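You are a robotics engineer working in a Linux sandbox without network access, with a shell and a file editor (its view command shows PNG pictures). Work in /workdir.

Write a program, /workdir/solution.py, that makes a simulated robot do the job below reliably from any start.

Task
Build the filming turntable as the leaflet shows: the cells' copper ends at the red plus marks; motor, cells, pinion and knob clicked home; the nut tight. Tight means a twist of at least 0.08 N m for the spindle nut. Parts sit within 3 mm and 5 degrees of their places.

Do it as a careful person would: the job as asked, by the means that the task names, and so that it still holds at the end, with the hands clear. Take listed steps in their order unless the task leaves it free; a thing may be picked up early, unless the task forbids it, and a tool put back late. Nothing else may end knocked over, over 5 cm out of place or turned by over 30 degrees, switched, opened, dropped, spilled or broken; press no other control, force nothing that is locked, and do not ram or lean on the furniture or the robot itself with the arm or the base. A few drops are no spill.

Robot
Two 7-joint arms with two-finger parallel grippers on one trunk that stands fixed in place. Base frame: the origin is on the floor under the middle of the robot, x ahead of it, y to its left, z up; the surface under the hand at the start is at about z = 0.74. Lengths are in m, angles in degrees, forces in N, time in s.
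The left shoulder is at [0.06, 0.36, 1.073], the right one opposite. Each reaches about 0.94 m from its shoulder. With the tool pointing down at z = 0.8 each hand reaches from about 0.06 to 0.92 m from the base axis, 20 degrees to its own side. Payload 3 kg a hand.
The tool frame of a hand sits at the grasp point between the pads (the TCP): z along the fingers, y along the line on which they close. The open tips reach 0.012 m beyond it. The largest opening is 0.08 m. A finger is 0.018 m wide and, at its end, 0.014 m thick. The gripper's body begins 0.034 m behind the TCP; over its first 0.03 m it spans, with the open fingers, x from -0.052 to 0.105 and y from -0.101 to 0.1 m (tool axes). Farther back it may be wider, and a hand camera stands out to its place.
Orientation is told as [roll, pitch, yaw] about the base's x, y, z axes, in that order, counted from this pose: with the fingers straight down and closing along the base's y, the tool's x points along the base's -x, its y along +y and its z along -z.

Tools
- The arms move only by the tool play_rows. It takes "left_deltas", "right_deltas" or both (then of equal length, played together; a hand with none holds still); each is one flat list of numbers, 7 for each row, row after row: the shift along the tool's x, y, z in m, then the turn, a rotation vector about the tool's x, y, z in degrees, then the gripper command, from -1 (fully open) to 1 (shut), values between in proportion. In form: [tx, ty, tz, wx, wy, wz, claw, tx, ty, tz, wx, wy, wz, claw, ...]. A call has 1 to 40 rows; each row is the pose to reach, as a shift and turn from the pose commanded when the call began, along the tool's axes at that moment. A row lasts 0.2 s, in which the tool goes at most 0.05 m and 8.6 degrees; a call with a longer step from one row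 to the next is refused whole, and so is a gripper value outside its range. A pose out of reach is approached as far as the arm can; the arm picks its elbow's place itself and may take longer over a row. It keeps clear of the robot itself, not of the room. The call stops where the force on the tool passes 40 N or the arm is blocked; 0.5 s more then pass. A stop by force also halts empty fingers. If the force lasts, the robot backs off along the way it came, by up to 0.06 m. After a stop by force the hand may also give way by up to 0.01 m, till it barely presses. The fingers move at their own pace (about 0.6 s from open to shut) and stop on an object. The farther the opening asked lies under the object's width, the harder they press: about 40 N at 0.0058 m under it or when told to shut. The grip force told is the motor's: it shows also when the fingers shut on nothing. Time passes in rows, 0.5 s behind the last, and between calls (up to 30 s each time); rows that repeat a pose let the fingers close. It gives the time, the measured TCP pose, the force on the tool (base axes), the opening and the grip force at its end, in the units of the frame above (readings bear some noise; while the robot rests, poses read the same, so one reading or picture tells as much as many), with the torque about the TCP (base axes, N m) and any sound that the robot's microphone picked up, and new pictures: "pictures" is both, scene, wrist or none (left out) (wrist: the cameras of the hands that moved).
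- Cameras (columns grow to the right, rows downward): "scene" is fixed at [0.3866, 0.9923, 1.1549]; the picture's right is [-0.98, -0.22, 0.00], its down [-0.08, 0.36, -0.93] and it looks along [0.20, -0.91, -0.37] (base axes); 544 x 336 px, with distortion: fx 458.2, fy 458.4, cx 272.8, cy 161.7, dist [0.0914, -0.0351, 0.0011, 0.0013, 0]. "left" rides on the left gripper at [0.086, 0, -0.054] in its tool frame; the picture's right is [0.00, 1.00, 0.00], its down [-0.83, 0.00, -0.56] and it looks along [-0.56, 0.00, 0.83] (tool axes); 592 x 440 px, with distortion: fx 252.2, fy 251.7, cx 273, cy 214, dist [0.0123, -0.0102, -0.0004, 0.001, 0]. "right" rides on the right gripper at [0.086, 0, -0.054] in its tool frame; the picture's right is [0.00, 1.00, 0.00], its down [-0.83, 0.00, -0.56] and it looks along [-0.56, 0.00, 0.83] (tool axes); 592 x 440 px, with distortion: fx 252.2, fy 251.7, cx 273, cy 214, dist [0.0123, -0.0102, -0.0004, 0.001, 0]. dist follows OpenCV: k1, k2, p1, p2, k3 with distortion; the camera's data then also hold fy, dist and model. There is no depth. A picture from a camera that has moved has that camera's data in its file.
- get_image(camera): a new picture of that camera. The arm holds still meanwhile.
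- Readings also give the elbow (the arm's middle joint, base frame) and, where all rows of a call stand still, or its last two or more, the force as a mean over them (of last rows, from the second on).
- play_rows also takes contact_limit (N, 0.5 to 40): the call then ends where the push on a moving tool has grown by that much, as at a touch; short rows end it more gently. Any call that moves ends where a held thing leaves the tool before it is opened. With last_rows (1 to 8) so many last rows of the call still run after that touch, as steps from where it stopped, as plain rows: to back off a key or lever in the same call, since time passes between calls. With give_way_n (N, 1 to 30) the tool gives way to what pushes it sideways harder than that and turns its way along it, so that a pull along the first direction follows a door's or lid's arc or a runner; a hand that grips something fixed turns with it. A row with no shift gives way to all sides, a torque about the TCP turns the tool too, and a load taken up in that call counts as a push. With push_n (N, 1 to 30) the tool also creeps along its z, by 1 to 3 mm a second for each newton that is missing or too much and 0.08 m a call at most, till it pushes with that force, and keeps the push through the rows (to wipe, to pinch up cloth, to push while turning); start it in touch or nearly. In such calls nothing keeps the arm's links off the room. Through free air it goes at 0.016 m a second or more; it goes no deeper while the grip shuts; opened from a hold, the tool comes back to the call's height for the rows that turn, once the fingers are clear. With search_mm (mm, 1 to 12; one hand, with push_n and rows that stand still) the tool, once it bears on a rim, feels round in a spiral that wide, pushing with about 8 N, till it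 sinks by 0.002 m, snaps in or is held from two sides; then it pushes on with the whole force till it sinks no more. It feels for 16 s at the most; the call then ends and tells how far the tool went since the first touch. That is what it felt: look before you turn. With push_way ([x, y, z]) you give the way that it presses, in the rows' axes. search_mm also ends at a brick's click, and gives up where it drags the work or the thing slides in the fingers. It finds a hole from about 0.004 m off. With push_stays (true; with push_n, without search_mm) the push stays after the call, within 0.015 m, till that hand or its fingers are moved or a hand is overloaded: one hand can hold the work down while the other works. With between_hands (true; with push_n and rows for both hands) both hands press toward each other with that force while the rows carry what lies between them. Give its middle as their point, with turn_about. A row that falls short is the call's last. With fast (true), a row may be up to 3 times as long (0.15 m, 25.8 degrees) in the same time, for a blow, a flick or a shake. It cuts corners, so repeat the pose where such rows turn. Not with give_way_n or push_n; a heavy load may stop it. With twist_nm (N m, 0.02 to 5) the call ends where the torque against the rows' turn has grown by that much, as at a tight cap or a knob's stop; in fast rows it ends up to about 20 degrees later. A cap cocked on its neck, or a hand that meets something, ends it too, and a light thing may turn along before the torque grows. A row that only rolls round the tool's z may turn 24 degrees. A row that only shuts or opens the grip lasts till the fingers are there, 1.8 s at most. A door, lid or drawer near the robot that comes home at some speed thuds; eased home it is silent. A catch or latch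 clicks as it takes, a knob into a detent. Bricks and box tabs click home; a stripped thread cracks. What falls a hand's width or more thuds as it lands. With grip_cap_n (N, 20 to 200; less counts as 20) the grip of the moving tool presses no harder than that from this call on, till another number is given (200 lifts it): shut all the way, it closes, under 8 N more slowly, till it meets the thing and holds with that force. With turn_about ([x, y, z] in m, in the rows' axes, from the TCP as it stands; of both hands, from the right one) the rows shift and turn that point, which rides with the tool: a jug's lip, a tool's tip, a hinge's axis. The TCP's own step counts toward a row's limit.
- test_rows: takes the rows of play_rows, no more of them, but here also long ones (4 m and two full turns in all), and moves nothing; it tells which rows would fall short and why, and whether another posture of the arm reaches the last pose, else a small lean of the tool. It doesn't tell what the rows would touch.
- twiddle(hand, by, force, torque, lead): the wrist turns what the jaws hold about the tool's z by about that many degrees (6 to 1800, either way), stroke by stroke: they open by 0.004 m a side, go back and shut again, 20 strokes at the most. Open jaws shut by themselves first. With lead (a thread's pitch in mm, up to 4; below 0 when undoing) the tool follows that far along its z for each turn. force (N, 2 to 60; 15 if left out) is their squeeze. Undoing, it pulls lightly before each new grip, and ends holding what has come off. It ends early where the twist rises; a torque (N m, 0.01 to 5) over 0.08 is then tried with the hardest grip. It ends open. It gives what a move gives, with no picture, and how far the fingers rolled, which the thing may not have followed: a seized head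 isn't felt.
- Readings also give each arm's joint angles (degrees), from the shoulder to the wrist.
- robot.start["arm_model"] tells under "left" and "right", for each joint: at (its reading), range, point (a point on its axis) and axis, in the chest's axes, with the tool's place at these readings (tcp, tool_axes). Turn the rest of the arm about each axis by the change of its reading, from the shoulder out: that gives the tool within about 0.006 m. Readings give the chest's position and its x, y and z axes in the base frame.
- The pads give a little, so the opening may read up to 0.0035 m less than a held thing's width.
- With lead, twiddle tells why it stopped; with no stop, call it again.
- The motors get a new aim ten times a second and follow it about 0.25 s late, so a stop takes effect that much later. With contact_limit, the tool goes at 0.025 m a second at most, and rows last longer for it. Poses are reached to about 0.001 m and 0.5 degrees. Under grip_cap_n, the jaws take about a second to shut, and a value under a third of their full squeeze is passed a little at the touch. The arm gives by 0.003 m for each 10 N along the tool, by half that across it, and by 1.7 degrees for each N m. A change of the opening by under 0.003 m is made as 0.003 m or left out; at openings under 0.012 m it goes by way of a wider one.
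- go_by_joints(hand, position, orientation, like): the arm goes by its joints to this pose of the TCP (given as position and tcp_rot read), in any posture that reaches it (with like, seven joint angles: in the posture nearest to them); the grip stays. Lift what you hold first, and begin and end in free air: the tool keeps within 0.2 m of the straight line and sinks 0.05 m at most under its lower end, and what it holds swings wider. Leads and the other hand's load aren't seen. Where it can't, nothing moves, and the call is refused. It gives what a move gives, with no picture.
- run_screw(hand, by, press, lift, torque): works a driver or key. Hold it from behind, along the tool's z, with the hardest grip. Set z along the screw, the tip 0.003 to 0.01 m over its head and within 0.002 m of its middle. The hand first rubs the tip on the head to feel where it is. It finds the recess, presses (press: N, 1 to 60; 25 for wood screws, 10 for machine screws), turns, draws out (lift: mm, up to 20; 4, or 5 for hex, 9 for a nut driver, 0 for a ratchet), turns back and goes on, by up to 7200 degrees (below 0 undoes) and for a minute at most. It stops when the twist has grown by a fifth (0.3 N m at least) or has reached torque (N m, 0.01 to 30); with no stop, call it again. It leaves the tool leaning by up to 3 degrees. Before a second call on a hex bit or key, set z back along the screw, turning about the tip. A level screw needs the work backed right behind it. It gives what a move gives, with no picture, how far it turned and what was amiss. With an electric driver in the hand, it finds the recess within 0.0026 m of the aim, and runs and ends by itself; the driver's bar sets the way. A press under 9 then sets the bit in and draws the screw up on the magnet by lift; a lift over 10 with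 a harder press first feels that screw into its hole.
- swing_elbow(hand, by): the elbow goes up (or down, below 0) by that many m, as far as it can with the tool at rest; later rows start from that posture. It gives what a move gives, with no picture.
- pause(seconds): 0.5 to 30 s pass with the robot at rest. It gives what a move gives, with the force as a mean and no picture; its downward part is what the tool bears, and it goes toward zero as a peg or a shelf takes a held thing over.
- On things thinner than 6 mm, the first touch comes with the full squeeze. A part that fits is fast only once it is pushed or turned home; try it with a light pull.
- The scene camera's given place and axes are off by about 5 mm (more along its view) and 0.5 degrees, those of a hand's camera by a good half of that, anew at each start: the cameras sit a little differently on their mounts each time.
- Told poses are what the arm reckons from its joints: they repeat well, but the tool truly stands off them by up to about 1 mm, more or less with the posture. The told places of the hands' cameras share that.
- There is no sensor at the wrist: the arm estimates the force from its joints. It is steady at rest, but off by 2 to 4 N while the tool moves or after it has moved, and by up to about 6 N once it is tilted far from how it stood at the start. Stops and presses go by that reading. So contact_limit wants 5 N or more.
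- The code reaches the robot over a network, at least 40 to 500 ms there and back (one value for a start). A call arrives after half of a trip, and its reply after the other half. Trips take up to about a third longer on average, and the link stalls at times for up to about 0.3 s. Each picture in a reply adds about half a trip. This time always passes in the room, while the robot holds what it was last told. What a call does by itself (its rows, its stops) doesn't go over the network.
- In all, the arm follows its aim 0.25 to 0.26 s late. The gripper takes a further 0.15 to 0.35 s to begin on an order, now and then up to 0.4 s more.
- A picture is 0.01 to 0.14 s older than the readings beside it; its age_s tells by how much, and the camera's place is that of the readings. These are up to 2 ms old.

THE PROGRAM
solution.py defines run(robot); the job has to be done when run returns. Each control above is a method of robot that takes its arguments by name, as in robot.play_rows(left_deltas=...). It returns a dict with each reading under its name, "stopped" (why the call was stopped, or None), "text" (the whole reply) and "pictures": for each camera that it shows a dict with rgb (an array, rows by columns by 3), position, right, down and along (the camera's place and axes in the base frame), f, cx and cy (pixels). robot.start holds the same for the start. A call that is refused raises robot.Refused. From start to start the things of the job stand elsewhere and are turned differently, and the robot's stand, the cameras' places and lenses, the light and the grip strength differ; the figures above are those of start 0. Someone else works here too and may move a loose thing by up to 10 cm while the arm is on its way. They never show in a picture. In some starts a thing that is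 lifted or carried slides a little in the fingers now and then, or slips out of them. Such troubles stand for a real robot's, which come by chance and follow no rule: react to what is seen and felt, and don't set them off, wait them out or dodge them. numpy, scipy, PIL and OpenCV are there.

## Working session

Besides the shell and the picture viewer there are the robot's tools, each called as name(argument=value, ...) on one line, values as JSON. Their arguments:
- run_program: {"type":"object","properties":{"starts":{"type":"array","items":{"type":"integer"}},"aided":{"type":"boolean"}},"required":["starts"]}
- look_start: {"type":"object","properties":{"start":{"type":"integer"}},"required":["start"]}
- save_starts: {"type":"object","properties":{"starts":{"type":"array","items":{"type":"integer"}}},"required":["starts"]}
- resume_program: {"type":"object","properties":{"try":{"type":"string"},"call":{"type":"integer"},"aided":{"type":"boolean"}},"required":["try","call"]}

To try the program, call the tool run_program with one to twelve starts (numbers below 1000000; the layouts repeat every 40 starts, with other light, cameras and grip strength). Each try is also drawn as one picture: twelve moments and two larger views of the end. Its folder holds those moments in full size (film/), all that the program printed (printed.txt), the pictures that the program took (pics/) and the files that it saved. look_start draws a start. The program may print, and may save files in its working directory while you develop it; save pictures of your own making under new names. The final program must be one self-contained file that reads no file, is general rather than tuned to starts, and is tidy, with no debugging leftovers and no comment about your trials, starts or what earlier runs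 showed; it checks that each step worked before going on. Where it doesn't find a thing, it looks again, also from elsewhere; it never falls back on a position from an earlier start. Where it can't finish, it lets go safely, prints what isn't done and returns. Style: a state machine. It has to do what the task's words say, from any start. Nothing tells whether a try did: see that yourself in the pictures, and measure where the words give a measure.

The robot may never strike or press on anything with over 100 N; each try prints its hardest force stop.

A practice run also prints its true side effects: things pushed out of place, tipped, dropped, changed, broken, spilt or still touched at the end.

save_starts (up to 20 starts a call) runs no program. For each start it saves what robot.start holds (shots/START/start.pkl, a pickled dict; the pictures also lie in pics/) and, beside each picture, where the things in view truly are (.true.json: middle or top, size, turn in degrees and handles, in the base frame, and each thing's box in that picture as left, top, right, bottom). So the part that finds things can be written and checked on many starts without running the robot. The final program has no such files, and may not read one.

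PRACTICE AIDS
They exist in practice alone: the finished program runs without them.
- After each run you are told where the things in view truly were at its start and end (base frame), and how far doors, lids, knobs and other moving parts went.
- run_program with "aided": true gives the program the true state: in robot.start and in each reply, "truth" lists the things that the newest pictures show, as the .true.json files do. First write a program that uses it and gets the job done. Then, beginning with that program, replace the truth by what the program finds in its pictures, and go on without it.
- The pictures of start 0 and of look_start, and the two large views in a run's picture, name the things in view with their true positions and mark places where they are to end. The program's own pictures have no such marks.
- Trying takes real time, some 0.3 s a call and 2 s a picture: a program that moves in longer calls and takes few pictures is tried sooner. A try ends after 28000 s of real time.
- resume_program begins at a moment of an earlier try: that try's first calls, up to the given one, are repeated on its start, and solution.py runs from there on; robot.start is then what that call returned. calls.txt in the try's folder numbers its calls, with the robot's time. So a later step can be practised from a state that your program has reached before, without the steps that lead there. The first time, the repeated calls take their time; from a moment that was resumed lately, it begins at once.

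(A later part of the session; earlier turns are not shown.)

```bash
cd /workdir && cat dev/log.py dev/ld.py dev/vis.py dev/sub.py tmp/drops.py tmp/presslab.py dev/build.sh; cat src/20_kit.py
```

```text
import pickle,time,traceback
np.set_printoptions(precision=1,suppress=True,linewidth=220)
import builtins
_T=open('trace.txt','w')
def print(*a,**k):
    builtins.print(*a,file=_T,flush=True)
    if str(a[0]).startswith(('Setback','Not done','The turn','Traceback','sim ')): builtins.print(*a)
LOG=[]; CALLS=[]; NOW=dict(t=0,b=None,state=None,truth=None,calls=0)
_call=Arm.call
def _logged_call(self,name,**kw):
    try: r=_call(self,name,**kw)
    except self.robot.Refused as e: print('       REFUSED',name,e); raise
    NOW['t']=r['time_s']; NOW['calls']+=1; self.force=np.array(r.get(self.side+'_mean force') or r[self.side+'_ft_force'])
    CALLS.append((self.side,name,kw,r['time_s'],self.tool,r[self.side+'_joint angles'],self.elbow,self.opening,self.stopped,self.force,r[self.side+'_torque'],NOW['state']))
    if name=='swing_elbow' and not self.stopped: return r
    extra=[l for l in self.text.split('\n') if l.startswith(('heard','fingers rolled')) or 'first touch' in l or 'out of reach' in l]
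    special={k:v for k,v in kw.items() if k in('push_n','search_mm','contact_limit','twist_nm','by')}
    if extra or self.stopped or special:
        b=NOW['b']; rise=' rise %.1f'%b.rise() if b.held is not None else ''
        st=(self.stopped or '').split('): ')[-1].split(';')[0].replace('the force on the tool changed by as much as was asked','touch')
        print('      ',special,rise,'F',self.force,'w %.1f'%self.opening,st,*extra)
    return r
Arm.call=_logged_call
def _look(self):
    r=self.robot.get_image(camera=self.side); p=r['pictures'][self.side]; b=NOW['b']; NOW['truth']=r.get('truth'); NOW['calls']+=1
    self.listen(r)
    if 'heard' in r['text']: print('       IMAGE',[l for l in r['text'].split('\n') if l.startswith('heard')])
    q={k:v for k,v in p.items() if k!='rgb'}; q['png']=cv2.imencode('.png',p['rgb'])[1]
    LOG.append(dict(picture=q,side=self.side,tool=self.tool,opening=self.opening,truth=r.get('truth'),state=NOW['state'],step=NOW['step'],t=NOW['t'],
        kind=b.part.kind.name if b.part else None,held=b.held,part=b.part.pose if b.part else None,housing=b.scene.housing if b.scene else None,
        built=[(s.kind.name,s.pose) for s in b.scene.seats if s.taken] if b.scene else [],place=b.move.place if b.move else None,hold=b.move.hold.pose if b.move else None))
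    return View(p,self.lens,self.tool,self.opening)
Arm.look=_look
_follow=follow; _rate=rate
def follow(shape,views,pose,*a,**k):
    s=_follow(shape,views,pose,*a,**k)
    if NOW['state']=='CHECK': NOW['b'].seen=s,pose
    return s
def rate(shape,*a,**k):
    s=_rate(shape,*a,**k); sc=NOW['b'].scene
    if sc and shape is sc.assembly: sc.quality=s.quality
    return s
def _true(name,near):
    c=[t for t in NOW['truth'] or [] if t['name'].endswith(name)]
    if c:
        t=min(c,key=lambda t:np.linalg.norm(1000*np.array(t['centre'])-near)); return 1000*np.array(t['centre']),t
    return None,None
def _report(b,state,nxt):
    p=b.part; s=''
    if state is State.SURVEY and b.scene:
        s='H %s yaw %.1f board %s '%(b.scene.housing[:3,3],heading(b.scene.housing[:3,0]),b.scene.board[:2,3])+' '.join('%s%s'%(q.kind.name[:3],q.pose[:2,3].round().astype(int)) for q in b.scene.loose)
        if NOW['truth'] is not None:
            T=[t for x in LOG[-16:] for t in x['truth']]; NOW['truth']=T
            s+='\n        errors '+' '.join('%s %.0f'%(q.kind.name[:3],np.linalg.norm(_true(q.kind.name,q.pose[:3,3])[0]-q.pose[:3,3])) for q in b.scene.loose if _true(q.kind.name,q.pose[:3,3])[0] is not None)
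    if state is State.SCOUR:
        s=' '.join('%s%s'%(q.kind.name,q.pose[:3,3]) for q in b.scene.loose if q.kind is b.scene.next_kind()); c,t=_true(b.scene.next_kind().name,0)
        if t: s+=' true %s tilt %s'%(c,t['tilt'])
    if state is State.LOCATE:
        s='%s tilt %.0f yaw %.0f'%(p.pose[:3,3],angle_between(p.pose[:3,2],Z),heading(p.pose[:3,2])); c,t=_true(p.kind.name,p.pose[:3,3])
        if t: s+='  err %s true tilt %s yaw %s'%(p.pose[:3,3]-c,t['tilt'],t['yaw'])
    if state is State.PLAN and b.move:
        m=b.move; s='%s cost %.1f lean %.0f/%.0f %s w %.0f in hand %s'%(m.arm.side,m.cost,angle_between(m.grasp[:3,2],-Z),angle_between((m.place@m.hold.pose)[:3,2],-Z),'seat' if m.seat is not None else 'PINCH' if m.gap<2 else 'STAGE',m.hold.width,inverse(m.hold.pose)[:3,3])
    if state in(State.PICK,State.ALIGN) and b.held is not None:
        s='held %s pitch %.1f w %.1f'%(b.held[:3,3],turn_vector(swing(inverse(b.move.hold.pose)[:3,2],b.held[:3,2]))[1],b.arm.opening); c,t=_true(p.kind.name,b.arm.tool[:3,3])
        if t: s+=' true %s'%carry(inverse(LOG[-1]['tool']),c)
    if state in(State.ALIGN,State.CHECK):
        H=b.scene.housing; s+=' H %s yaw %.1f q %.2f'%(H[:3,3],heading(H[:3,0]),getattr(b.scene,'quality',0)); c,t=_true('housing',H[:3,3])
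        if t:
            TH=level_frame(c[0],c[1],748,t['yaw']+90)@frame(X*18); s+=' true %s %s'%(TH[:2,3],t['yaw']+90); c,t=_true(p.kind.name,b.arm.tool[:3,3])
            if t and b.held is not None:
                T=inverse(H)@LOG[-1]['tool']; s+=' REL %s tilt %s'%(T[:3,:3].T@((T@b.held)[:3,3]-carry(inverse(TH),c)),t['tilt'])
    if state is State.CHECK and hasattr(b,'seen'):
        seen,meant=b.seen; s+=' | off %s ang %.1f q %.2f'%(seen.pose[:3,3]-meant[:3,3],angle_between(seen.pose[:3,2],meant[:3,2]),seen.quality); c,t=_true(p.kind.name,meant[:3,3])
        if t: s+=' true off %s tilt %s'%(c-meant[:3,3],t['tilt'])
    if s or state is not State.CHOOSE: print('%4.0f c%d %s %s %s'%(NOW['t'],NOW['calls'],state.name,p.kind.name if p else '',s))
def _wrap(state):
    f=getattr(Builder,state.name.lower())
    def g(self):
        NOW['state']=state.name; NOW['step']=NOW.get('step',0)+1
        try: nxt=f(self)
        except Mishap:
            print('%4.0f c%d %s %s MISHAP at %s elbow %s'%(NOW['t'],NOW['calls'],state.name,self.part.kind.name if self.part else '',self.arm.tool[:3,3],self.arm.elbow)); raise
        except Exception:
            print(traceback.format_exc()); raise
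        try: _report(self,state,nxt)
        except Exception: print(traceback.format_exc())
        if STOP_AFTER and self.scene and any(s.kind.name==STOP_AFTER and s.taken for s in self.scene.seats) and nxt is State.CHOOSE: return State.FINISH
        return nxt
    setattr(Builder,state.name.lower(),g)
STOP_AFTER=None
for _s in State:
    if _s is not State.DONE: _wrap(_s)
def run(robot):
    b=NOW['b']=Builder(robot); t0=time.process_time()
    try: b.run()
    except Exception: print(traceback.format_exc())
    import resource
    print('sim %.0f s, cpu %.0f s, rss %d MB, elbow out %s'%(NOW['t'],time.process_time()-t0,resource.getrusage(0).ru_maxrss/1024,[int(a.wall+20-max(c[6][1]*a.sign for c in CALLS if c[0]==a.side)) for a in b.arms]))
    pickle.dump(dict(views=LOG,calls=CALLS,lens={a.side:(a.lens.error,a.lens.white) for a in b.arms},board=b.scene.board if b.scene else None),open('log.pkl','wb'))
exec(open('/workdir/dev/vis.py').read())
class Run:
    def __init__(s,d):
        s.name=d.rstrip('/').split('/')[-1]; D=pickle.load(open(d+'/log.pkl','rb')); s.v=D['views']; s.board=D['board']; s.L={}
        for k,(e,w) in D['lens'].items(): s.L[k]=Lens(); s.L[k].error,s.L[k].white=e,w
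    def view(s,x):
        p=dict(x['picture']); p['rgb']=cv2.imdecode(p['png'],1); return View(p,s.L[x['side']],x['tool'],x['opening'])
    def steps(s,*states):
        for _,g in itertools.groupby(s.v,key=lambda x:x['step']):
            g=list(g)
            if g[0]['state'] in states: yield g
    def scene(s,x):
        sc=Scene(s.board,x['housing'],[np.array([60,360,1073.]),np.array([60,-360,1073.])])
        for n,seat in x['built']:
            p=Part(KIND[n],None); sc.loose.append(p); sc.build(p,min((q for q in sc.seats if q.kind.name==n),key=lambda q:np.linalg.norm(q.pose-seat)))
        return sc
def true(x,name,near):
    c=[t for t in x['truth'] or [] if t['name'].endswith(name)]
    if not c: return None,None
    t=min(c,key=lambda t:np.linalg.norm(1000*np.array(t['centre'])-near)); return 1000*np.array(t['centre']),t
def true_housing(x):
    c,t=true(x,'housing',0)
    return None if c is None else level_frame(c[0],c[1],748,t['yaw']+90)@frame(X*18)
import sys,glob,pickle,time; sys.path.insert(0,'/workdir/dev')
exec(''.join(open(f).read() for f in sorted(glob.glob('/workdir/src/*.py'))))
from util import grid
np.set_printoptions(precision=2,suppress=True,linewidth=200)
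RUNS=sorted(glob.glob('/workdir/runs/*/data.pkl'))
KIND={k.name:k for k in LEAFLET_ORDER}; SH={n:k.shape for n,k in KIND.items()}
def loadrun(f,cal=False):
    d=pickle.load(open(f,'rb')); L={'left':Lens(),'right':Lens()}
    if cal:
        for s,(e,w) in pickle.load(open(f.replace('data.pkl','cal.pkl'),'rb'))['lens'].items(): L[s].error,L[s].white=e,w
    for x in d: x['view']=View(x['picture'],L[x['side']],x['tool'],x['opening']); del x['picture']
    return d,L
def truth(d,name):
    for x in d:
        for t in x['truth']:
            if name in t['name']: return np.array(t['centre'])*1000,t
def overlay(view,things,centre=None,half=None,size=300,mask=False):
    if centre is None: c=np.array([view.size[0]/2,view.size[1]/2]); half=view.size[0]/2
    else: c=view.pixels(np.array(centre)); half=half*view.focal[0]/carry(inverse(view.pose),centre)[2]
    k=size/(2*half); h=size if centre is not None else int(size*view.size[1]/view.size[0])
    M=np.array([[-k,0,size/2+k*c[0]],[0,-k,h/2+k*c[1]]])
    img=view.image*(0.6+0.4*view.clear[...,None]) if mask else view.image
    im=cv2.warpAffine(img,M,(size,h),flags=cv2.INTER_CUBIC)
    im=(im*min(2.0,235/max(np.percentile(im,99),1))).clip(0,255).astype(np.uint8)
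    for shape,pose in things:
        p,_=shape.edges(carry(inverse(pose),view.eye))
        for q in view.pixels(carry(pose,p))@M[:,:2].T+M[:,2]:
            if abs(q).max()<5000: cv2.circle(im,(int(q[0]*16),int(q[1]*16)),10,(255,255,0),-1,cv2.LINE_AA,4)
    return im
def sub(f,*pairs):
    f='/workdir/'+f; s=open(f).read()
    for a,b in pairs:
        assert a in s,(f,a)
        s=s.replace(a,b)
    open(f,'w').write(s)
def between(f,a,b,new):
    f='/workdir/'+f; s=open(f).read(); i=s.index(a); j=s.index(b,i+1) if b else len(s)
    open(f,'w').write(s[:i]+new+s[j:])

_move=Arm.move; DROP={}
def _dropping(self,*poses,opening=None,step=STRIDE):
    b=NOW['b']
    if 'rng' not in DROP:
        DROP['rng']=rng=np.random.default_rng(int(abs(b.robot.start['left_position'][0]*1e5+b.robot.start['pictures']['left']['f']*100)))
        DROP['kinds']=set(rng.choice([k.name for k in LEAFLET_ORDER],4,replace=False))
    if NOW['state']=='ALIGN' and step==STRIDE and b.held is not None and b.part.kind.name in DROP['kinds']:
        DROP['kinds'].remove(b.part.kind.name)
        rows=list(self.path(poses,step)); k=max(1,int(len(rows)*DROP['rng'].uniform(0.25,1.0)))
        self.play(rows[:k]); self.set_opening(self.opening+9); self.set_opening(0)
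        print('Setback: FORCED DROP',b.part.kind.name,carry(inverse(b.scene.housing),self.tool[:3,3]))
        raise Mishap('held thing left the tool')
    return _move(self,*poses,opening=opening,step=step)
Arm.move=_dropping
import numpy as np
from scipy.spatial.transform import Rotation
np.set_printoptions(precision=1,suppress=True,linewidth=200)
S='right'
def state(r):
    p=1000*np.array(r[S+'_position']); R=Rotation.from_euler('xyz',r[S+'_tcp_rot'],degrees=True).as_matrix()@np.diag([-1.,1,-1])
    return p,R
def say(lab,r):
    p,R=state(r); o=p-[60,-360,0]; o[2]=0; o/=np.linalg.norm(o); t=np.cross([0,0,1],o); F=np.array(r.get(S+'_mean force') or r[S+'_ft_force'])
    ex=[l[:150] for l in r['text'].split('\n') if l.startswith(('heard','stopped')) or 'went' in l or 'gave' in l]
    print(lab,'t %.1f'%r['time_s'],p,np.array(r[S+'_tcp_rot']),'F',np.array([F@o,F@t,F[2]]),'T',np.array(r[S+'_torque']).round(2).tolist(),'w %.1f g %.0f'%(1000*r[S+'_gripper_width'],r[S+'_grasp_force']),*ex)
    return o
def still(robot,n,claw=1,**kw):
    return robot.play_rows(**{S+'_deltas':[0,0,0,0,0,0,claw]*n},**kw)
def motor(robot):
    r=robot.get_image(camera=S); print([(t['name'][-8:],t['centre'],t['tilt']) for t in r.get('truth') or [] if t['name'].endswith(('motor','housing'))])
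#!/bin/bash
cd /workdir; cat src/*.py "$@" > solution.py; python3 -c "import ast;ast.parse(open('solution.py').read())"
# ---------------------------------------------------------------------------------------------
# The kit and the hand
# ---------------------------------------------------------------------------------------------

def cradle(x, y, floor):
    """Two U-shaped saddles for a cell that lies along y."""
    for dy in (-18, 18):
        ys = (y + dy - 3, y + dy + 3)
        yield Block((x - 7.6, x + 7.6), ys, (floor, floor + 4))
        for sign in (-1, 1):
            yield Block((x + sign * 7.6, x + sign * 10.6), ys, (floor, floor + 11))


def fork(within, floor, top):
    """Two slotted plates for a roller whose axle lies along y."""
    for sign in (-1, 1):
        ys = (sign * 5.9, sign * 8.9)
        yield Block((-2.5, 2.5), ys, (floor, top - 7), within=within)
        for side in (-1, 1):
            yield Block((side * 2.5, side * 6.6), ys, (floor, top), within=within)


FORKS = [level_frame(0, 0, 0, yaw) @ frame((0, 70, 0)) for yaw in (-120, 120, 0)]
PLUS_MARKS = [(45, -19), (-45, -19)]
POST = (19.3, -39.5)

HOUSING = Shape(
    [Round(90, 2, 34, bore=86), Round(86, 2, 6),
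     Round(8, 6, 24), Round(4, 24, 65),
     Round(16.8, 6, 12, bore=14.4, at=(0, -52)),
     Round(5, 6, 24, at=POST), Round(2, 24, 37, at=POST),
     Block((-126, -88), (-21, 21), (0, 21.6)), Round(3, 22, 30, at=(-108, 0))]
    + [s for x in (45, -45) for s in cradle(x, 18, 6)]
    + [Block((x - 5, x + 5), ys, (6, 23)) for x in (45, -45) for ys in ((-10.5, -7), (43, 46.5))]
    + [s for place in FORKS for s in fork(place, 6, 35)]
    + [Block((x - a, x + a), (y - b, y + b), (6, 6.3), 'red')
       for x, y in PLUS_MARKS for a, b in ((4, 0.8), (0.8, 4))],
    spacing=2.5, patch=6)

RIM = Shape(HOUSING.solids[:2], spacing=4, patch=15)

SLAB = Shape([Block((-165, 165), (-400, 400), (TABLE_Z - BOARD_Z, 0), 'board')])
HOLDERS = Shape(
    [s for x in (-60, -110) for s in cradle(x, 165, 0)]
    + [s for x in (-5, 45, 95) for s in fork(frame((x, 165, 0)), 0, 19)]
    + [Block((-35, 65), (y - 3, y + 3), (0, 7)) for y in (245, 345)]
    + [Round(12, 0, 7, at=(-25, -225)), Round(3.5, 7, 11, at=(-25, -225)),
       Round(6, 0, 7, at=(-100, -215)), Round(1.5, 7, 11, at=(-100, -215)),
       Round(5, 0, 7, at=(-35, -150)), Round(1.5, 7, 11, at=(-35, -150))],
    spacing=2, patch=4)
LEAFLET = Shape([Block((-3, 3), (-235, 235), zs, paint, within=frame((165, 0, -8), turn(Y * 36)))
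                 for zs, paint in (((0, 70), 'grey'), ((70, 330), 'many'))])
BENCH_HALF = 620        # a wall may stand at either end of the bench
WALLS = Shape([Block((-400, 400), (sign * BENCH_HALF, sign * 900), (0, 500)) for sign in (-1, 1)])

MOTOR = Shape([Round(13.7, -13, -5, 'steel'), Round(13.7, -5, 1.5, 'navy'), Round(13.7, 1.5, 3.8, 'steel'),
               Round(4.5, 3.8, 5, 'brass'), Round(2, 5, 13, 'steel')])
CELL = Shape([Round(7.1, -24, 11, 'green'), Round(7.1, 11, 24, 'copper', 'green')])
PINION = Shape([Round(9, -4.5, 4.5, 'brass', bore=2.05, toothed=True)], patch=2)
SMALL_GEAR = Shape([Round(14.3, -6, 0, 'red', bore=2.2, toothed=True), Round(6.3, 0, 6, 'red', bore=2.2)])
LARGE_GEAR = Shape([Round(30.2, -7, -1, 'blue', bore=4.15, toothed=True), Round(12, -1, 7, 'blue', bore=4.15)],
                   spacing=2, patch=4)
ROLLER = Shape([Round(8, -5, 5, 'orange', bevel=1.2), Round(2, -11, -5, 'steel'), Round(2, 5, 11, 'steel')],
               spacing=1.2, patch=2)
KNOB = Shape([Round(11, -8, 2.5, 'black'), Round(11, 2.5, 7.8, 'black', bevel=1), Round(8, 7.5, 8.3, 'mirror')])
PLATTER = Shape([Round(92, -8, -4, 'black', bore=4.15), Round(85.6, -4, -3.9, 'mirror', bore=83.8),
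                 Round(17, -4, 8, 'black', 'steel', bore=4.15)], spacing=4, patch=10)
NUT = Shape([Round(13, -6.5, 6.5, 'steel', bore=4.05)])
PLINTH = Shape([Round(28, -15, 16), Round(17.5, -15.3, -15)], spacing=2.5, patch=5)


@dataclass(frozen=True, eq=False)
class Kind:
    """A kind of part. Heights along its axis count from its middle, rises from its seat."""
    name: str
    shape: Shape
    paint: str                  # the paint that it is spotted by
    seats: list                 # its places, in the housing's frame
    width: float                # across where it is gripped
    entry: float                # the rise at which it can first touch
    mouth: float                # below this rise it has found its way in
    levels: tuple = (0,)        # heights at which it may be gripped, the best first
    makeshift: tuple = ()       # further heights, and skews of the hand, for shifting it out of a tight spot
    floor: float = -99          # the fingertips stay above this height
    slant: float = 35           # how far the hand may lean while seating it
    clicks: bool = False
    lies: bool = False          # its axis is level, at rest and in its seat
    reversible: bool = False    # its two ends are alike
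    blinds: bool = False        # it fills the camera's view when held
    lead: float = 0             # the pitch of its thread
    leeway: float = 2.5         # how far off its seat it may seem to be
    sure: float = 0.17          # the quality of a close sighting that can be trusted


LEAFLET_ORDER = [
    Kind('motor', MOTOR, 'steel', [frame((0, -52, 19))], width=27.4, entry=7, mouth=5,
         floor=-4.5, clicks=True, sure=0.28),
    Kind('cell', CELL, 'green', [axis_frame((x, 18, 17), -Y) for x, _ in PLUS_MARKS], width=14.2,
         entry=13, mouth=7, levels=(0, -3, 3, -6, 6), makeshift=((11, 0), (15, 0), (19, 0), (0, 90)),
         clicks=True, lies=True),
    Kind('pinion', PINION, 'brass', [frame((0, -52, 28.5))], width=17.4, entry=8, mouth=4,
         floor=-4.5, clicks=True, reversible=True),
    Kind('small gear', SMALL_GEAR, 'red', [frame((*POST, 30))], width=12.6, entry=14, mouth=9,
         levels=(3.2,), makeshift=((-3, 0),), floor=0.8),
    Kind('large gear', LARGE_GEAR, 'blue', [frame((0, 0, 31))], width=23.4, entry=42, mouth=36,
         levels=(3.5,), floor=0),
    Kind('roller', ROLLER, 'orange', [place @ axis_frame((0, 0, 30), Y) for place in FORKS], width=15.8,
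         entry=13, mouth=4, makeshift=((0, 15), (0, 30), (0, 45), (0, 60), (0, 75), (0, 90)),
         lies=True, reversible=True),
    Kind('knob', KNOB, 'black', [frame((-108, 0, 30))], width=22, entry=9, mouth=5, levels=(2,),
         clicks=True, sure=0.22),
    Kind('platter', PLATTER, 'black', [frame((0, 0, 46.7))], width=34, entry=27.5, mouth=22.5,
         levels=(3,), floor=-2.5, blinds=True),
    Kind('nut', NUT, 'steel', [frame((0, 0, 60.8))], width=26, entry=12, mouth=9, levels=(1,),
         floor=-4.5, slant=3, reversible=True, lead=1.25, sure=0.39),
    Kind('plinth', PLINTH, 'grey', [frame((0, 0, 58))], width=56, entry=26, mouth=15, levels=(9,),
         leeway=1.6, sure=0.53),
]
LOOK_ALIKES = [kind for kind in LEAFLET_ORDER if kind.shape in (MOTOR, KNOB, NUT)]

FINGER_TIP, PAD_GIVE = 12.0, 1.0
HAND_BODY = Shape([Block((-20, 20), (-101, 101), (-60, -34)), Block((-30, 30), (-103, 103), (-110, -60)),
                   Block((-53, -30), (-18, 18), (-85, -45)), Block((73, 111), (-16, 16), (-84, -46)),
                   Round(55, -250, -110)], spacing=5, patch=5)
FINGER = Shape([Block((-9, 9), (0, 14.5), (-7, FINGER_TIP)), Block((-9.5, 9.5), (8, 20), (-15, -7)),
                Block((-10.5, 10.5), (10, 26.5), (-34, -15))], spacing=3, patch=3.5)


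def fingers(opening):
    return [solid for yaw in (0, 180) for solid in FINGER.at(level_frame(0, 0, 0, yaw) @ frame(Y * opening / 2))]


@lru_cache(maxsize=None)
def hand_cloud(narrow, wide):
    """Points, in the tool's frame, on all that the hand sweeps between two openings."""
    def underside(shape):
        return np.vstack([shape.creases[0], shape.faces[0][shape.faces[1][:, 2] > 0]])

    tips = underside(Shape(fingers(wide), FINGER.spacing, FINGER.patch))
    pads = underside(Shape(fingers(narrow + 6), FINGER.spacing, FINGER.patch))
    swept = np.vstack([tips, pads[np.abs(pads[:, 1]) < wide / 2 + 10]])
    return np.vstack([underside(HAND_BODY) + Z * 2, swept[np.abs(swept[:, 1]) > narrow / 2 + 2.9]])
```

```bash
cd /workdir && cat src/30_vision.py; sed -n 1,300p src/10_geometry.py
```

```text
# ---------------------------------------------------------------------------------------------
# Pictures
# ---------------------------------------------------------------------------------------------

# Middle and spread of each paint in (log red/green, log blue/green, log brightness).
PAINTS = {
    'board': ((-0.28, 0.20, -0.55), (0.08, 0.06, 0.6)),
    'table': ((0.19, -0.23, -0.4), (0.06, 0.06, 0.6)),
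    'grey': ((0.01, 0.02, -0.4), (0.08, 0.08, 0.6)),
    'steel': ((0.01, 0.03, -0.8), (0.1, 0.1, 0.8)),
    'black': ((0.0, 0.07, -1.6), (0.12, 0.11, 0.4)),
    'navy': ((-0.29, 0.43, -1.6), (0.2, 0.22, 0.45)),
    'red': ((1.0, 0.0, -1.2), (0.3, 0.12, 0.55)),
    'blue': ((-0.48, 0.7, -1.05), (0.2, 0.2, 0.55)),
    'green': ((-0.72, -0.48, -1.35), (0.23, 0.19, 0.55)),
    'brass': ((0.25, -0.85, -1.0), (0.15, 0.3, 0.6)),
    'copper': ((0.46, -0.63, -1.1), (0.15, 0.22, 0.55)),
    'orange': ((0.7, -0.6, -1.1), (0.22, 0.25, 0.55)),
}
GROUNDS, NEUTRALS = ('board', 'table'), ('grey', 'steel', 'black')
MISTAKEN_FOR = {'red': ('orange', 'brass'), 'orange': ('red', 'brass'), 'brass': ('red', 'orange'),
                'navy': ('steel', 'black')}
EDGE_WAYS = 8
EDGE_VARIANCE = 3.0


def sample(image, pixels):
    pixels = pixels.astype(np.float32)
    return cv2.remap(image, pixels[..., 0], pixels[..., 1], cv2.INTER_LINEAR)


class Lens:
    """What is learnt about a hand camera: how it sits off its told place, and its white."""

    def __init__(self):
        self.error = np.zeros(6)
        self.white = np.full(3, 200.0)
        self.known = False


class View:
    """A picture from a hand camera, freed of distortion."""

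    def __init__(self, picture, lens, tool, opening):
        self.lens, self.tool, self.opening = lens, tool, opening
        axes = np.column_stack([picture[name] for name in ('right', 'down', 'along')])
        self.told = frame(1000 * np.array(picture['position']), Rotation.from_matrix(axes).as_matrix())
        self.focal = np.array([picture['f'], picture.get('fy', picture['f'])])
        self.centre = np.array([picture['cx'], picture['cy']], float)
        self.size = picture['rgb'].shape[1::-1]
        matrix = np.diag([*self.focal, 1])
        matrix[:2, 2] = self.centre
        maps = cv2.initUndistortRectifyMap(matrix, np.array(picture.get('dist', [0.0] * 5), float),
                                           None, matrix, self.size, cv2.CV_32FC1)
        self.image = cv2.remap(picture['rgb'].astype(np.float32), *maps, cv2.INTER_CUBIC,
                               borderMode=cv2.BORDER_REPLICATE).clip(0, 255)
        self.renew()

    def renew(self):
        """Takes over what is now known about the lens."""
        self.pose = nudged(self.told, self.lens.error)
        self.eye = self.pose[:3, 3]
        for name in ('clear', 'layers'):
            self.__dict__.pop(name, None)

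    def flatten(self, points):
        """Pixels of points that are given in the camera's frame."""
        return points[..., :2] / np.maximum(points[..., 2:], 1) * self.focal + self.centre

    def pixels(self, points):
        return self.flatten(carry(inverse(self.pose), points))

    def index(self, pixels):
        return (np.clip(pixels[..., 1] + 0.5, 0, self.size[1] - 1).astype(int),
                np.clip(pixels[..., 0] + 0.5, 0, self.size[0] - 1).astype(int))

    def beside(self, shape, pose):
        """1 at the pixels that the shape leaves free."""
        rows, columns = np.mgrid[1:self.size[1]:3, 1:self.size[0]:3]
        flat = (np.column_stack([columns.ravel(), rows.ravel()]) - self.centre) / self.focal
        camera = inverse(pose) @ self.pose
        rays = unit(np.column_stack([flat, np.ones(len(flat))])) @ camera[:3, :3].T
        free = np.isinf(shape.depth(camera[:3, 3], rays))
        free = cv2.resize(free.reshape(rows.shape).astype(np.uint8), self.size)
        return cv2.erode(free, np.ones((5, 5)), borderValue=0)

    @cached_property
    def clear(self):
        """1 at the pixels that the hand leaves free."""
        return self.beside(Shape(HAND_BODY.solids + fingers(self.opening)), self.tool).astype(np.float32)

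    def without(self, shape, pose):
        """The same view, but blind where the shape is."""
        view = copy.copy(self)
        view.renew()
        view.clear = self.clear * self.beside(shape, pose)
        return view

    def colours(self):
        logs = np.log(cv2.GaussianBlur(self.image, (0, 0), 0.7) / self.lens.white + 0.05)
        return np.dstack([logs[..., 0] - logs[..., 1], logs[..., 2] - logs[..., 1], logs.mean(axis=2)])

    def likeness(self):
        """For each paint and pixel: from -1 where it is surely something else to 1 where it is that."""
        colour = self.colours().transpose(2, 0, 1).astype(np.float32)
        chance = np.array([(1 + sum(((c - m) / s) ** 2 for c, m, s in zip(colour, *paint)) / 4) ** -3
                           for paint in PAINTS.values()])
        named = dict(zip(PAINTS, chance))
        rival = np.array([0.02 + sum(named[other] for other in GROUNDS if other != name)
                          + 0.25 * sum(named[other] for other in MISTAKEN_FOR.get(name, ()))
                          for name in PAINTS])
        likeness = (chance - rival) / (chance + rival)
        glare = 1.3 * ramp(self.image.max(axis=2), 225, 250) - 1
        likeness[len(GROUNDS):] = np.maximum(likeness[len(GROUNDS):], glare)
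        return likeness

    @cached_property
    def layers(self):
        """How well, in percent, each pixel suits an edge of each direction and each paint."""
        logs = np.log(cv2.GaussianBlur(self.image, (0, 0), 0.8) + 25)
        dx, dy = (cv2.Sobel(logs, cv2.CV_32F, k, 1 - k, scale=1 / 8) for k in (1, 0))
        xx, xy, yy = ((a * b).mean(axis=2) for a, b in ((dx, dx), (dx, dy), (dy, dy)))
        strongest = cv2.dilate(xx + yy, np.ones((5, 5))) + 0.02 ** 2
        edges = [cv2.GaussianBlur(((yy - xx) * np.cos(a) - 2 * xy * np.sin(a)) / strongest, (0, 0), 0.7)
                 for a in np.arange(EDGE_WAYS, dtype=np.float32) * 2 * np.pi / EDGE_WAYS]
        edges = np.clip(edges, 0, 0.8) * 1.6 - 0.3
        return (np.concatenate([edges, self.likeness()]) * (100 * self.clear)).astype(np.int8)

    def paint(self, name):
        return self.layers[EDGE_WAYS + list(PAINTS).index(name)] / np.float32(100)

    def agreement(self, shape, pose, shifts, cover=None):
        """The evidence for the shape at the pose moved by each shift, and the most it could be."""
        eye = carry(inverse(pose), self.eye)
        local = inverse(self.pose) @ pose
        points, pieces = shape.edges(eye)
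        spots, areas, paints = shape.surface(eye)
        along = self.flatten(carry(local, points + pieces)) - self.flatten(carry(local, points))
        way = np.rint(np.arctan2(along[:, 1], along[:, 0]) / np.pi * EDGE_WAYS).astype(int) % EDGE_WAYS
        lengths = np.linalg.norm(np.cross(pieces, unit(points - eye)), axis=1)
        points = np.vstack([points, spots])
        weights = np.r_[lengths, max(2.5 / shape.radius, 0.06) * areas]
        whole = weights.sum()
        if cover is not None:
            weights *= ~cover.hides(self.eye, carry(pose, points))
        points = carry(local, points)
        x, y, z = np.float32(points.T)[:, None] + np.float32(self.pose[:3, :3].T @ shifts.T)[:, :, None]
        columns, rows = ((along / z.clip(1) * float(focal) + float(centre + 0.5)).clip(0, size - 1).astype(np.int32)
                         for along, focal, centre, size in zip((x, y), self.focal, self.centre, self.size))
        cells = (np.int32(np.r_[way, EDGE_WAYS + paints]) * self.size[1] + rows) * self.size[0] + columns
        most = 0.4 * whole + 0.6 * weights @ self.clear[self.index(self.flatten(points))]
        return self.layers.take(cells) @ np.float32(weights / 100), most

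    def find_edges(self, shape, pose, reach, cover=None):
        """Where the picture has the shape's edges: model points, pixels, normals and weights."""
        points, pieces = shape.edges(carry(inverse(pose), self.eye))
        pixels = self.pixels(carry(pose, points))
        along = self.pixels(carry(pose, points + 0.1 * pieces)) - pixels
        weights = np.minimum(10 * np.linalg.norm(along, axis=1), 4) * self.clear[self.index(pixels)]
        if cover is not None:
            weights *= ~cover.hides(self.eye, carry(pose, points))
        along = unit(along)
        normals = along[:, ::-1] * (-1, 1)
        steps = np.arange(-2 * np.ceil(reach) - 3, 2 * np.ceil(reach) + 4) / 2
        line = pixels[:, None] + steps[:, None] * normals[:, None]
        profile = sum(sample(self.image, line + k * along[:, None]) for k in (-1.2, 0, 1.2)) / 3
        slope = np.linalg.norm(profile[:, 4:] + profile[:, 3:-1] - profile[:, 1:-3] - profile[:, :-4], axis=2)
        before, here, after, steps = slope[:, :-2], slope[:, 1:-1], slope[:, 2:], steps[3:-3]
        merit = (here > before) * (here >= after) * np.sqrt(here) * np.exp(-(steps / reach) ** 2)
        best = np.arange(len(points)), merit.argmax(axis=1)
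        bend = np.maximum(2 * here[best] - before[best] - after[best], 1e-6)
        offsets = steps[best[1]] + np.clip((after[best] - before[best]) / bend / 4, -0.25, 0.25)
        weights *= (merit[best] > 0) * ramp(here[best], 10, 50)
        return points, pixels + offsets[:, None] * normals, normals, weights


def fit(shape, views, place, doubt, reaches=(3, 2, 1.5, 1.5), cover=None):
    """The parameters for which the shape's edges lie best on those of the pictures.

    place(parameters, view) is the shape's pose, and doubt tells how far from 0 each may well be.
    """
    doubt = np.array(doubt, float)
    parameters = np.zeros(len(doubt))
    for reach in reaches:
        found = [view.find_edges(shape, place(parameters, view), reach, cover) for view in views]
        weights = np.concatenate([edge[3] for edge in found])

        def misses(trial):
            return np.concatenate([
                np.sum((view.pixels(carry(place(trial, view), points)) - pixels) * normals, axis=1)
                for view, (points, pixels, normals, _) in zip(views, found)])

        miss = misses(parameters)
        slopes = np.column_stack([(misses(parameters + 0.01 * way) - miss) / 0.01
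                                  for way in np.eye(len(doubt))])
        step = np.zeros(len(doubt))
        for _ in range(5):
            trust = weights / (1 + ((miss + slopes @ step) / (0.35 * reach)) ** 2) ** 2 / EDGE_VARIANCE
            step = -np.linalg.solve(slopes.T @ (trust[:, None] * slopes) + np.diag(doubt ** -2),
                                    slopes.T @ (trust * miss) + parameters / doubt ** 2)
        parameters = parameters + step
    return parameters


"""Builds the filming turntable from the kit, in the order of its leaflet.

The hand cameras find the housing, the board and the parts by fitting solid models to the
pictures. A state machine then takes each part through: look, pick, carry, seat, check.
Lengths are in millimetres and angles in degrees; frames are 4 x 4 matrices.
"""
import copy
import itertools
from dataclasses import dataclass
from enum import Enum, auto
from functools import cached_property, lru_cache

import cv2
import numpy as np
from scipy.spatial.transform import Rotation

X, Y, Z = np.eye(3)
TABLE_Z = 740.0
BOARD_Z = TABLE_Z + 8.0


# ---------------------------------------------------------------------------------------------
# Frames
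# ---------------------------------------------------------------------------------------------

def unit(v):
    return v / np.maximum(np.linalg.norm(v, axis=-1, keepdims=True), 1e-12)


def turn(vector):
    """Rotation matrix of a rotation vector in degrees."""
    return cv2.Rodrigues(np.radians(np.asarray(vector, float)))[0]


def turn_vector(rotation):
    return Rotation.from_matrix(rotation).as_rotvec(degrees=True)


def angle_between(a, b):
    return np.degrees(np.arccos(np.clip(unit(a) @ unit(b), -1, 1)))


def swing(a, b):
    """The shortest rotation that takes direction a to direction b."""
    axis = np.cross(a, b)
    if np.linalg.norm(axis) < 1e-9:
        axis = np.cross(a, X if abs(unit(a)[0]) < 0.9 else Y)
    return turn(unit(axis) * angle_between(a, b))


def frame(place=(0, 0, 0), rotation=None):
    result = np.eye(4)
    result[:3, 3] = place
    if rotation is not None:
        result[:3, :3] = rotation
    return result


def level_frame(x, y, z, yaw=0.0):
    return frame((x, y, z), turn(Z * yaw))


def axis_frame(place, axis):
    """A frame for a round thing: its z is the given axis, and its y is level."""
    return frame(place, turn(Z * heading(axis)) @ turn(Y * angle_between(axis, Z)))


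def inverse(pose):
    return frame(-pose[:3, :3].T @ pose[:3, 3], pose[:3, :3].T)


def carry(pose, points):
    return np.asarray(points, float) @ pose[:3, :3].T + pose[:3, 3]


def shifted(pose, shift):
    return frame(pose[:3, 3] + shift, pose[:3, :3])


def nudged(pose, change):
    """The pose shifted along its own axes by change[:3] and turned about them by change[3:]."""
    return pose @ frame(change[:3], turn(change[3:6]))


def lattice(step, *halves):
    """Points a step apart that fill a box of these half widths."""
    lines = [step * np.arange(-round(half / step), round(half / step) + 1) for half in halves]
    return np.array(list(itertools.product(*lines)), float)


def heading(vector):
    return np.degrees(np.arctan2(vector[..., 1], vector[..., 0]))


def wrap(angle, middle=0.0):
    return (angle - middle + 180) % 360 - 180 + middle


def ramp(value, low, high):
    """0 at low, 1 at high, and linear in between."""
    return np.clip((value - low) / (high - low), 0, 1)


# ---------------------------------------------------------------------------------------------
# Solids, and what a camera sees of them
# ---------------------------------------------------------------------------------------------

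SKIN = 0.15
CORNERS = np.array(list(itertools.product((-1, 1), repeat=3)))


def midpoints(half, spacing):
    count = max(1, int(round(2 * half / spacing)))
    return (np.arange(count) + 0.5) * 2 * half / count - half, 2 * half / count


def slab(origin, rays, half):
    rays = np.where(np.abs(rays) < 1e-9, 1e-9, rays)
    a, b = (-half - origin) / rays, (half - origin) / rays
    return np.minimum(a, b), np.maximum(a, b)


class Round:
    """A cylinder or tube along z, with the paint of its side and of its ends."""

    def __init__(self, radius, low, high, side='grey', ends=None, bore=0.0, at=(0, 0), bevel=0.0,
                 toothed=False):
        self.pose = frame((*at, (low + high) / 2))
        self.radius, self.bore, self.bevel, self.sharpness = radius, bore, bevel, 0.3 if toothed else 1.0
        self.half = np.array([radius, radius, (high - low) / 2])
        self.paint, self.ends = side, ends or side

    @staticmethod
    def ring(radius, spacing):
        count = max(10, int(2 * np.pi * radius / spacing))
        angle = 2 * np.pi * (np.arange(count) + 0.5) / count
        return np.column_stack([np.cos(angle), np.sin(angle), 0 * angle]), 2 * np.pi * radius / count

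    def creases(self, spacing):
        """Points on the sharp edges, and the piece of edge that each stands for."""
        for radius, weight in ((0 if self.bevel else self.radius, self.sharpness), (self.bore, 1.0)):
            out, step = self.ring(radius, spacing)
            for sign in (-1, 1) if radius else ():
                yield out * radius + Z * sign * self.half, np.cross(Z, out) * step * weight

    def outline(self, eye, spacing):
        """The same for the lines along which the side and the rounded rims turn away from the eye."""
        for end in (-Z, Z) if self.bevel else ():
            out, step = self.ring(self.radius, spacing)
            core = out * (self.radius - self.bevel) + end * (self.half[2] - self.bevel)
            outward, endward = np.sum((eye - core) * out, axis=1)[:, None], ((eye - core) @ end)[:, None]
            normal = unit(np.abs(endward) * out * (outward * endward < 0) + np.abs(outward) * end)
            yield core + (self.bevel - SKIN / 2) * normal, np.cross(Z, out) * step
        far = np.hypot(eye[0], eye[1])
        if far > self.radius and self.half[2] > 0.5:
            heights, step = midpoints(self.half[2] - self.bevel, spacing)
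            for sign in (-1, 1):
                angle = np.arctan2(eye[1], eye[0]) + sign * np.arccos(self.radius / far)
                foot = self.radius * np.array([np.cos(angle), np.sin(angle), 0])
                yield foot + heights[:, None] * Z, np.tile(Z * step, (len(heights), 1))

    def faces(self, spacing):
        """Points on the surface, the area vector of each, and their paint."""
        heights, rise = midpoints(self.half[2], spacing)
        for radius, sign, paint in ((self.radius, 1, self.paint), (self.bore, -1, 'black')):
            out, step = self.ring(radius, spacing)
            for z in heights if radius else ():
                yield out * radius + Z * z, sign * out * step * rise, paint
        radii, width = midpoints((self.radius - self.bore) / 2, spacing)
        for radius in radii + (self.radius + self.bore) / 2:
            out, step = self.ring(radius, spacing)
            for sign in (-1, 1):
                yield out * radius + Z * sign * self.half, 0 * out + Z * sign * step * width, self.ends

    def hit(self, origin, rays):
        """How far each ray goes till it meets the solid."""
        a = np.maximum(rays[:, 0] ** 2 + rays[:, 1] ** 2, 1e-12)
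        b, c = rays[:, :2] @ origin[:2], origin[:2] @ origin[:2]

        def crossing(radius):
            root = b * b - a * (c - radius * radius)
            width = np.sqrt(np.maximum(root, 0))
            return np.where(root > 0, (-b - width) / a, np.inf), (-b + width) / a

        skin = SKIN + 0.45 * self.bevel
        near, far = slab(origin[2], rays[:, 2], max(self.half[2] - skin, 0.01))
        enter, leave = crossing(self.radius - skin)
        near, far = np.maximum(near, enter), np.minimum(far, leave)
        if self.bore:
            enter, leave = crossing(self.bore + SKIN)
            near = np.where((near > enter) & (near < leave), leave, near)
        return np.where((near < far) & (near > 0), near, np.inf)


class Block:
    """A box, given by its extent along x, y and z in a frame."""

    def __init__(self, xs, ys, zs, paint='grey', within=None):
        extent = np.array([xs, ys, zs], float)
        self.pose = (np.eye(4) if within is None else within) @ frame(extent.mean(axis=1))
        self.half, self.paint = np.abs(extent[:, 1] - extent[:, 0]) / 2, paint

    def creases(self, spacing):
        for k, axis in enumerate((X, Y, Z)):
            places, step = midpoints(self.half[k], spacing)
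            for corner in CORNERS[CORNERS[:, k] > 0] * self.half * (1 - axis):
                yield corner + places[:, None] * axis, np.tile(axis * step, (len(places), 1))

    def outline(self, eye, spacing):
        return ()

    def faces(self, spacing):
        for k, axis in enumerate((X, Y, Z)):
            us, du = midpoints(self.half[k - 1], spacing)
            vs, dv = midpoints(self.half[k - 2], spacing)
            grid = np.zeros((len(us) * len(vs), 3))
            grid[:, k - 1], grid[:, k - 2] = np.repeat(us, len(vs)), np.tile(vs, len(us))
            for sign in (-1, 1):
                yield grid + sign * self.half * axis, 0 * grid + sign * axis * du * dv, self.paint

    def hit(self, origin, rays):
        near, far = slab(origin, rays, np.maximum(self.half - SKIN, 0.01))
        near, far = np.maximum.reduce(near.T.copy()), np.minimum.reduce(far.T.copy())
        return np.where((near < far) & (near > 0), near, np.inf)


class Shape:
    """A rigid thing made of cylinders and boxes; spacing and patch set how finely it is sampled."""

    def __init__(self, solids, spacing=1.5, patch=2.5):
        self.solids, self.spacing, self.patch = solids, spacing, patch
        self.inward = [inverse(solid.pose) for solid in solids]

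    def at(self, pose):
        """Its solids, moved to a pose."""
        solids = [copy.copy(solid) for solid in self.solids]
        for solid in solids:
            solid.pose = pose @ solid.pose
        return solids

    @staticmethod
    def gather(items):
        moved = [(carry(s.pose, p), v @ s.pose[:3, :3].T) for s, (p, v) in items]
        return tuple(np.concatenate([m[k] for m in moved] + [np.empty((0, 3))]) for k in (0, 1))

    @cached_property
    def creases(self):
        return self.gather((s, c) for s in self.solids for c in s.creases(self.spacing))

    @cached_property
    def faces(self):
        faces = [(s, f) for s in self.solids for f in s.faces(self.patch) if f[2] != 'mirror']
        paints = np.concatenate([[list(PAINTS).index(f[2])] * len(f[0]) for _, f in faces])
        return *self.gather((s, f[:2]) for s, f in faces), paints

    @cached_property
    def cloud(self):
        return np.vstack([self.creases[0], self.faces[0]])

    @cached_property
    def radius(self):
        return np.linalg.norm(self.cloud, axis=1).max()

    @cached_property
    def flat(self):
        return np.ptp(self.cloud[:, 2]) < self.radius / 2

    def depth(self, eye, rays):
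        """How far each ray from the eye goes till it meets the shape."""
        first = np.full(len(rays), np.inf)
        for solid, inward in zip(self.solids, self.inward):
            middle = solid.pose[:3, 3] - eye
            near = np.flatnonzero((rays @ middle) ** 2 > middle @ middle - solid.half @ solid.half)
            if len(near):
                met = solid.hit(carry(inward, eye), rays[near] @ inward[:3, :3].T)
                first[near] = np.minimum(first[near], met)
        return first

    def hides(self, eye, points):
        """Which of the points the shape covers, as seen from the eye."""
        reach = np.linalg.norm(points - eye, axis=1)
        return self.depth(eye, (points - eye) / reach[:, None]) < reach - 0.1

    def edges(self, eye):
        """The edges that the eye sees: points, and the piece of edge at each."""
        outline = self.gather((solid, line) for solid, inward in zip(self.solids, self.inward)
                              for line in solid.outline(carry(inward, eye), self.spacing))
        points, pieces = (np.vstack(pair) for pair in zip(self.creases, outline))
        seen = ~self.hides(eye, points)
        return points[seen], pieces[seen]

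    def surface(self, eye):
        """The surface that the eye sees: points, the area that each shows, and their paint."""
        spots, areas, paints = self.faces
        shown = np.sum(areas * unit(eye - spots), axis=1)
        seen = np.flatnonzero(shown > 0)
        seen = seen[~self.hides(eye, spots[seen])]
        return spots[seen], shown[seen], paints[seen]
```

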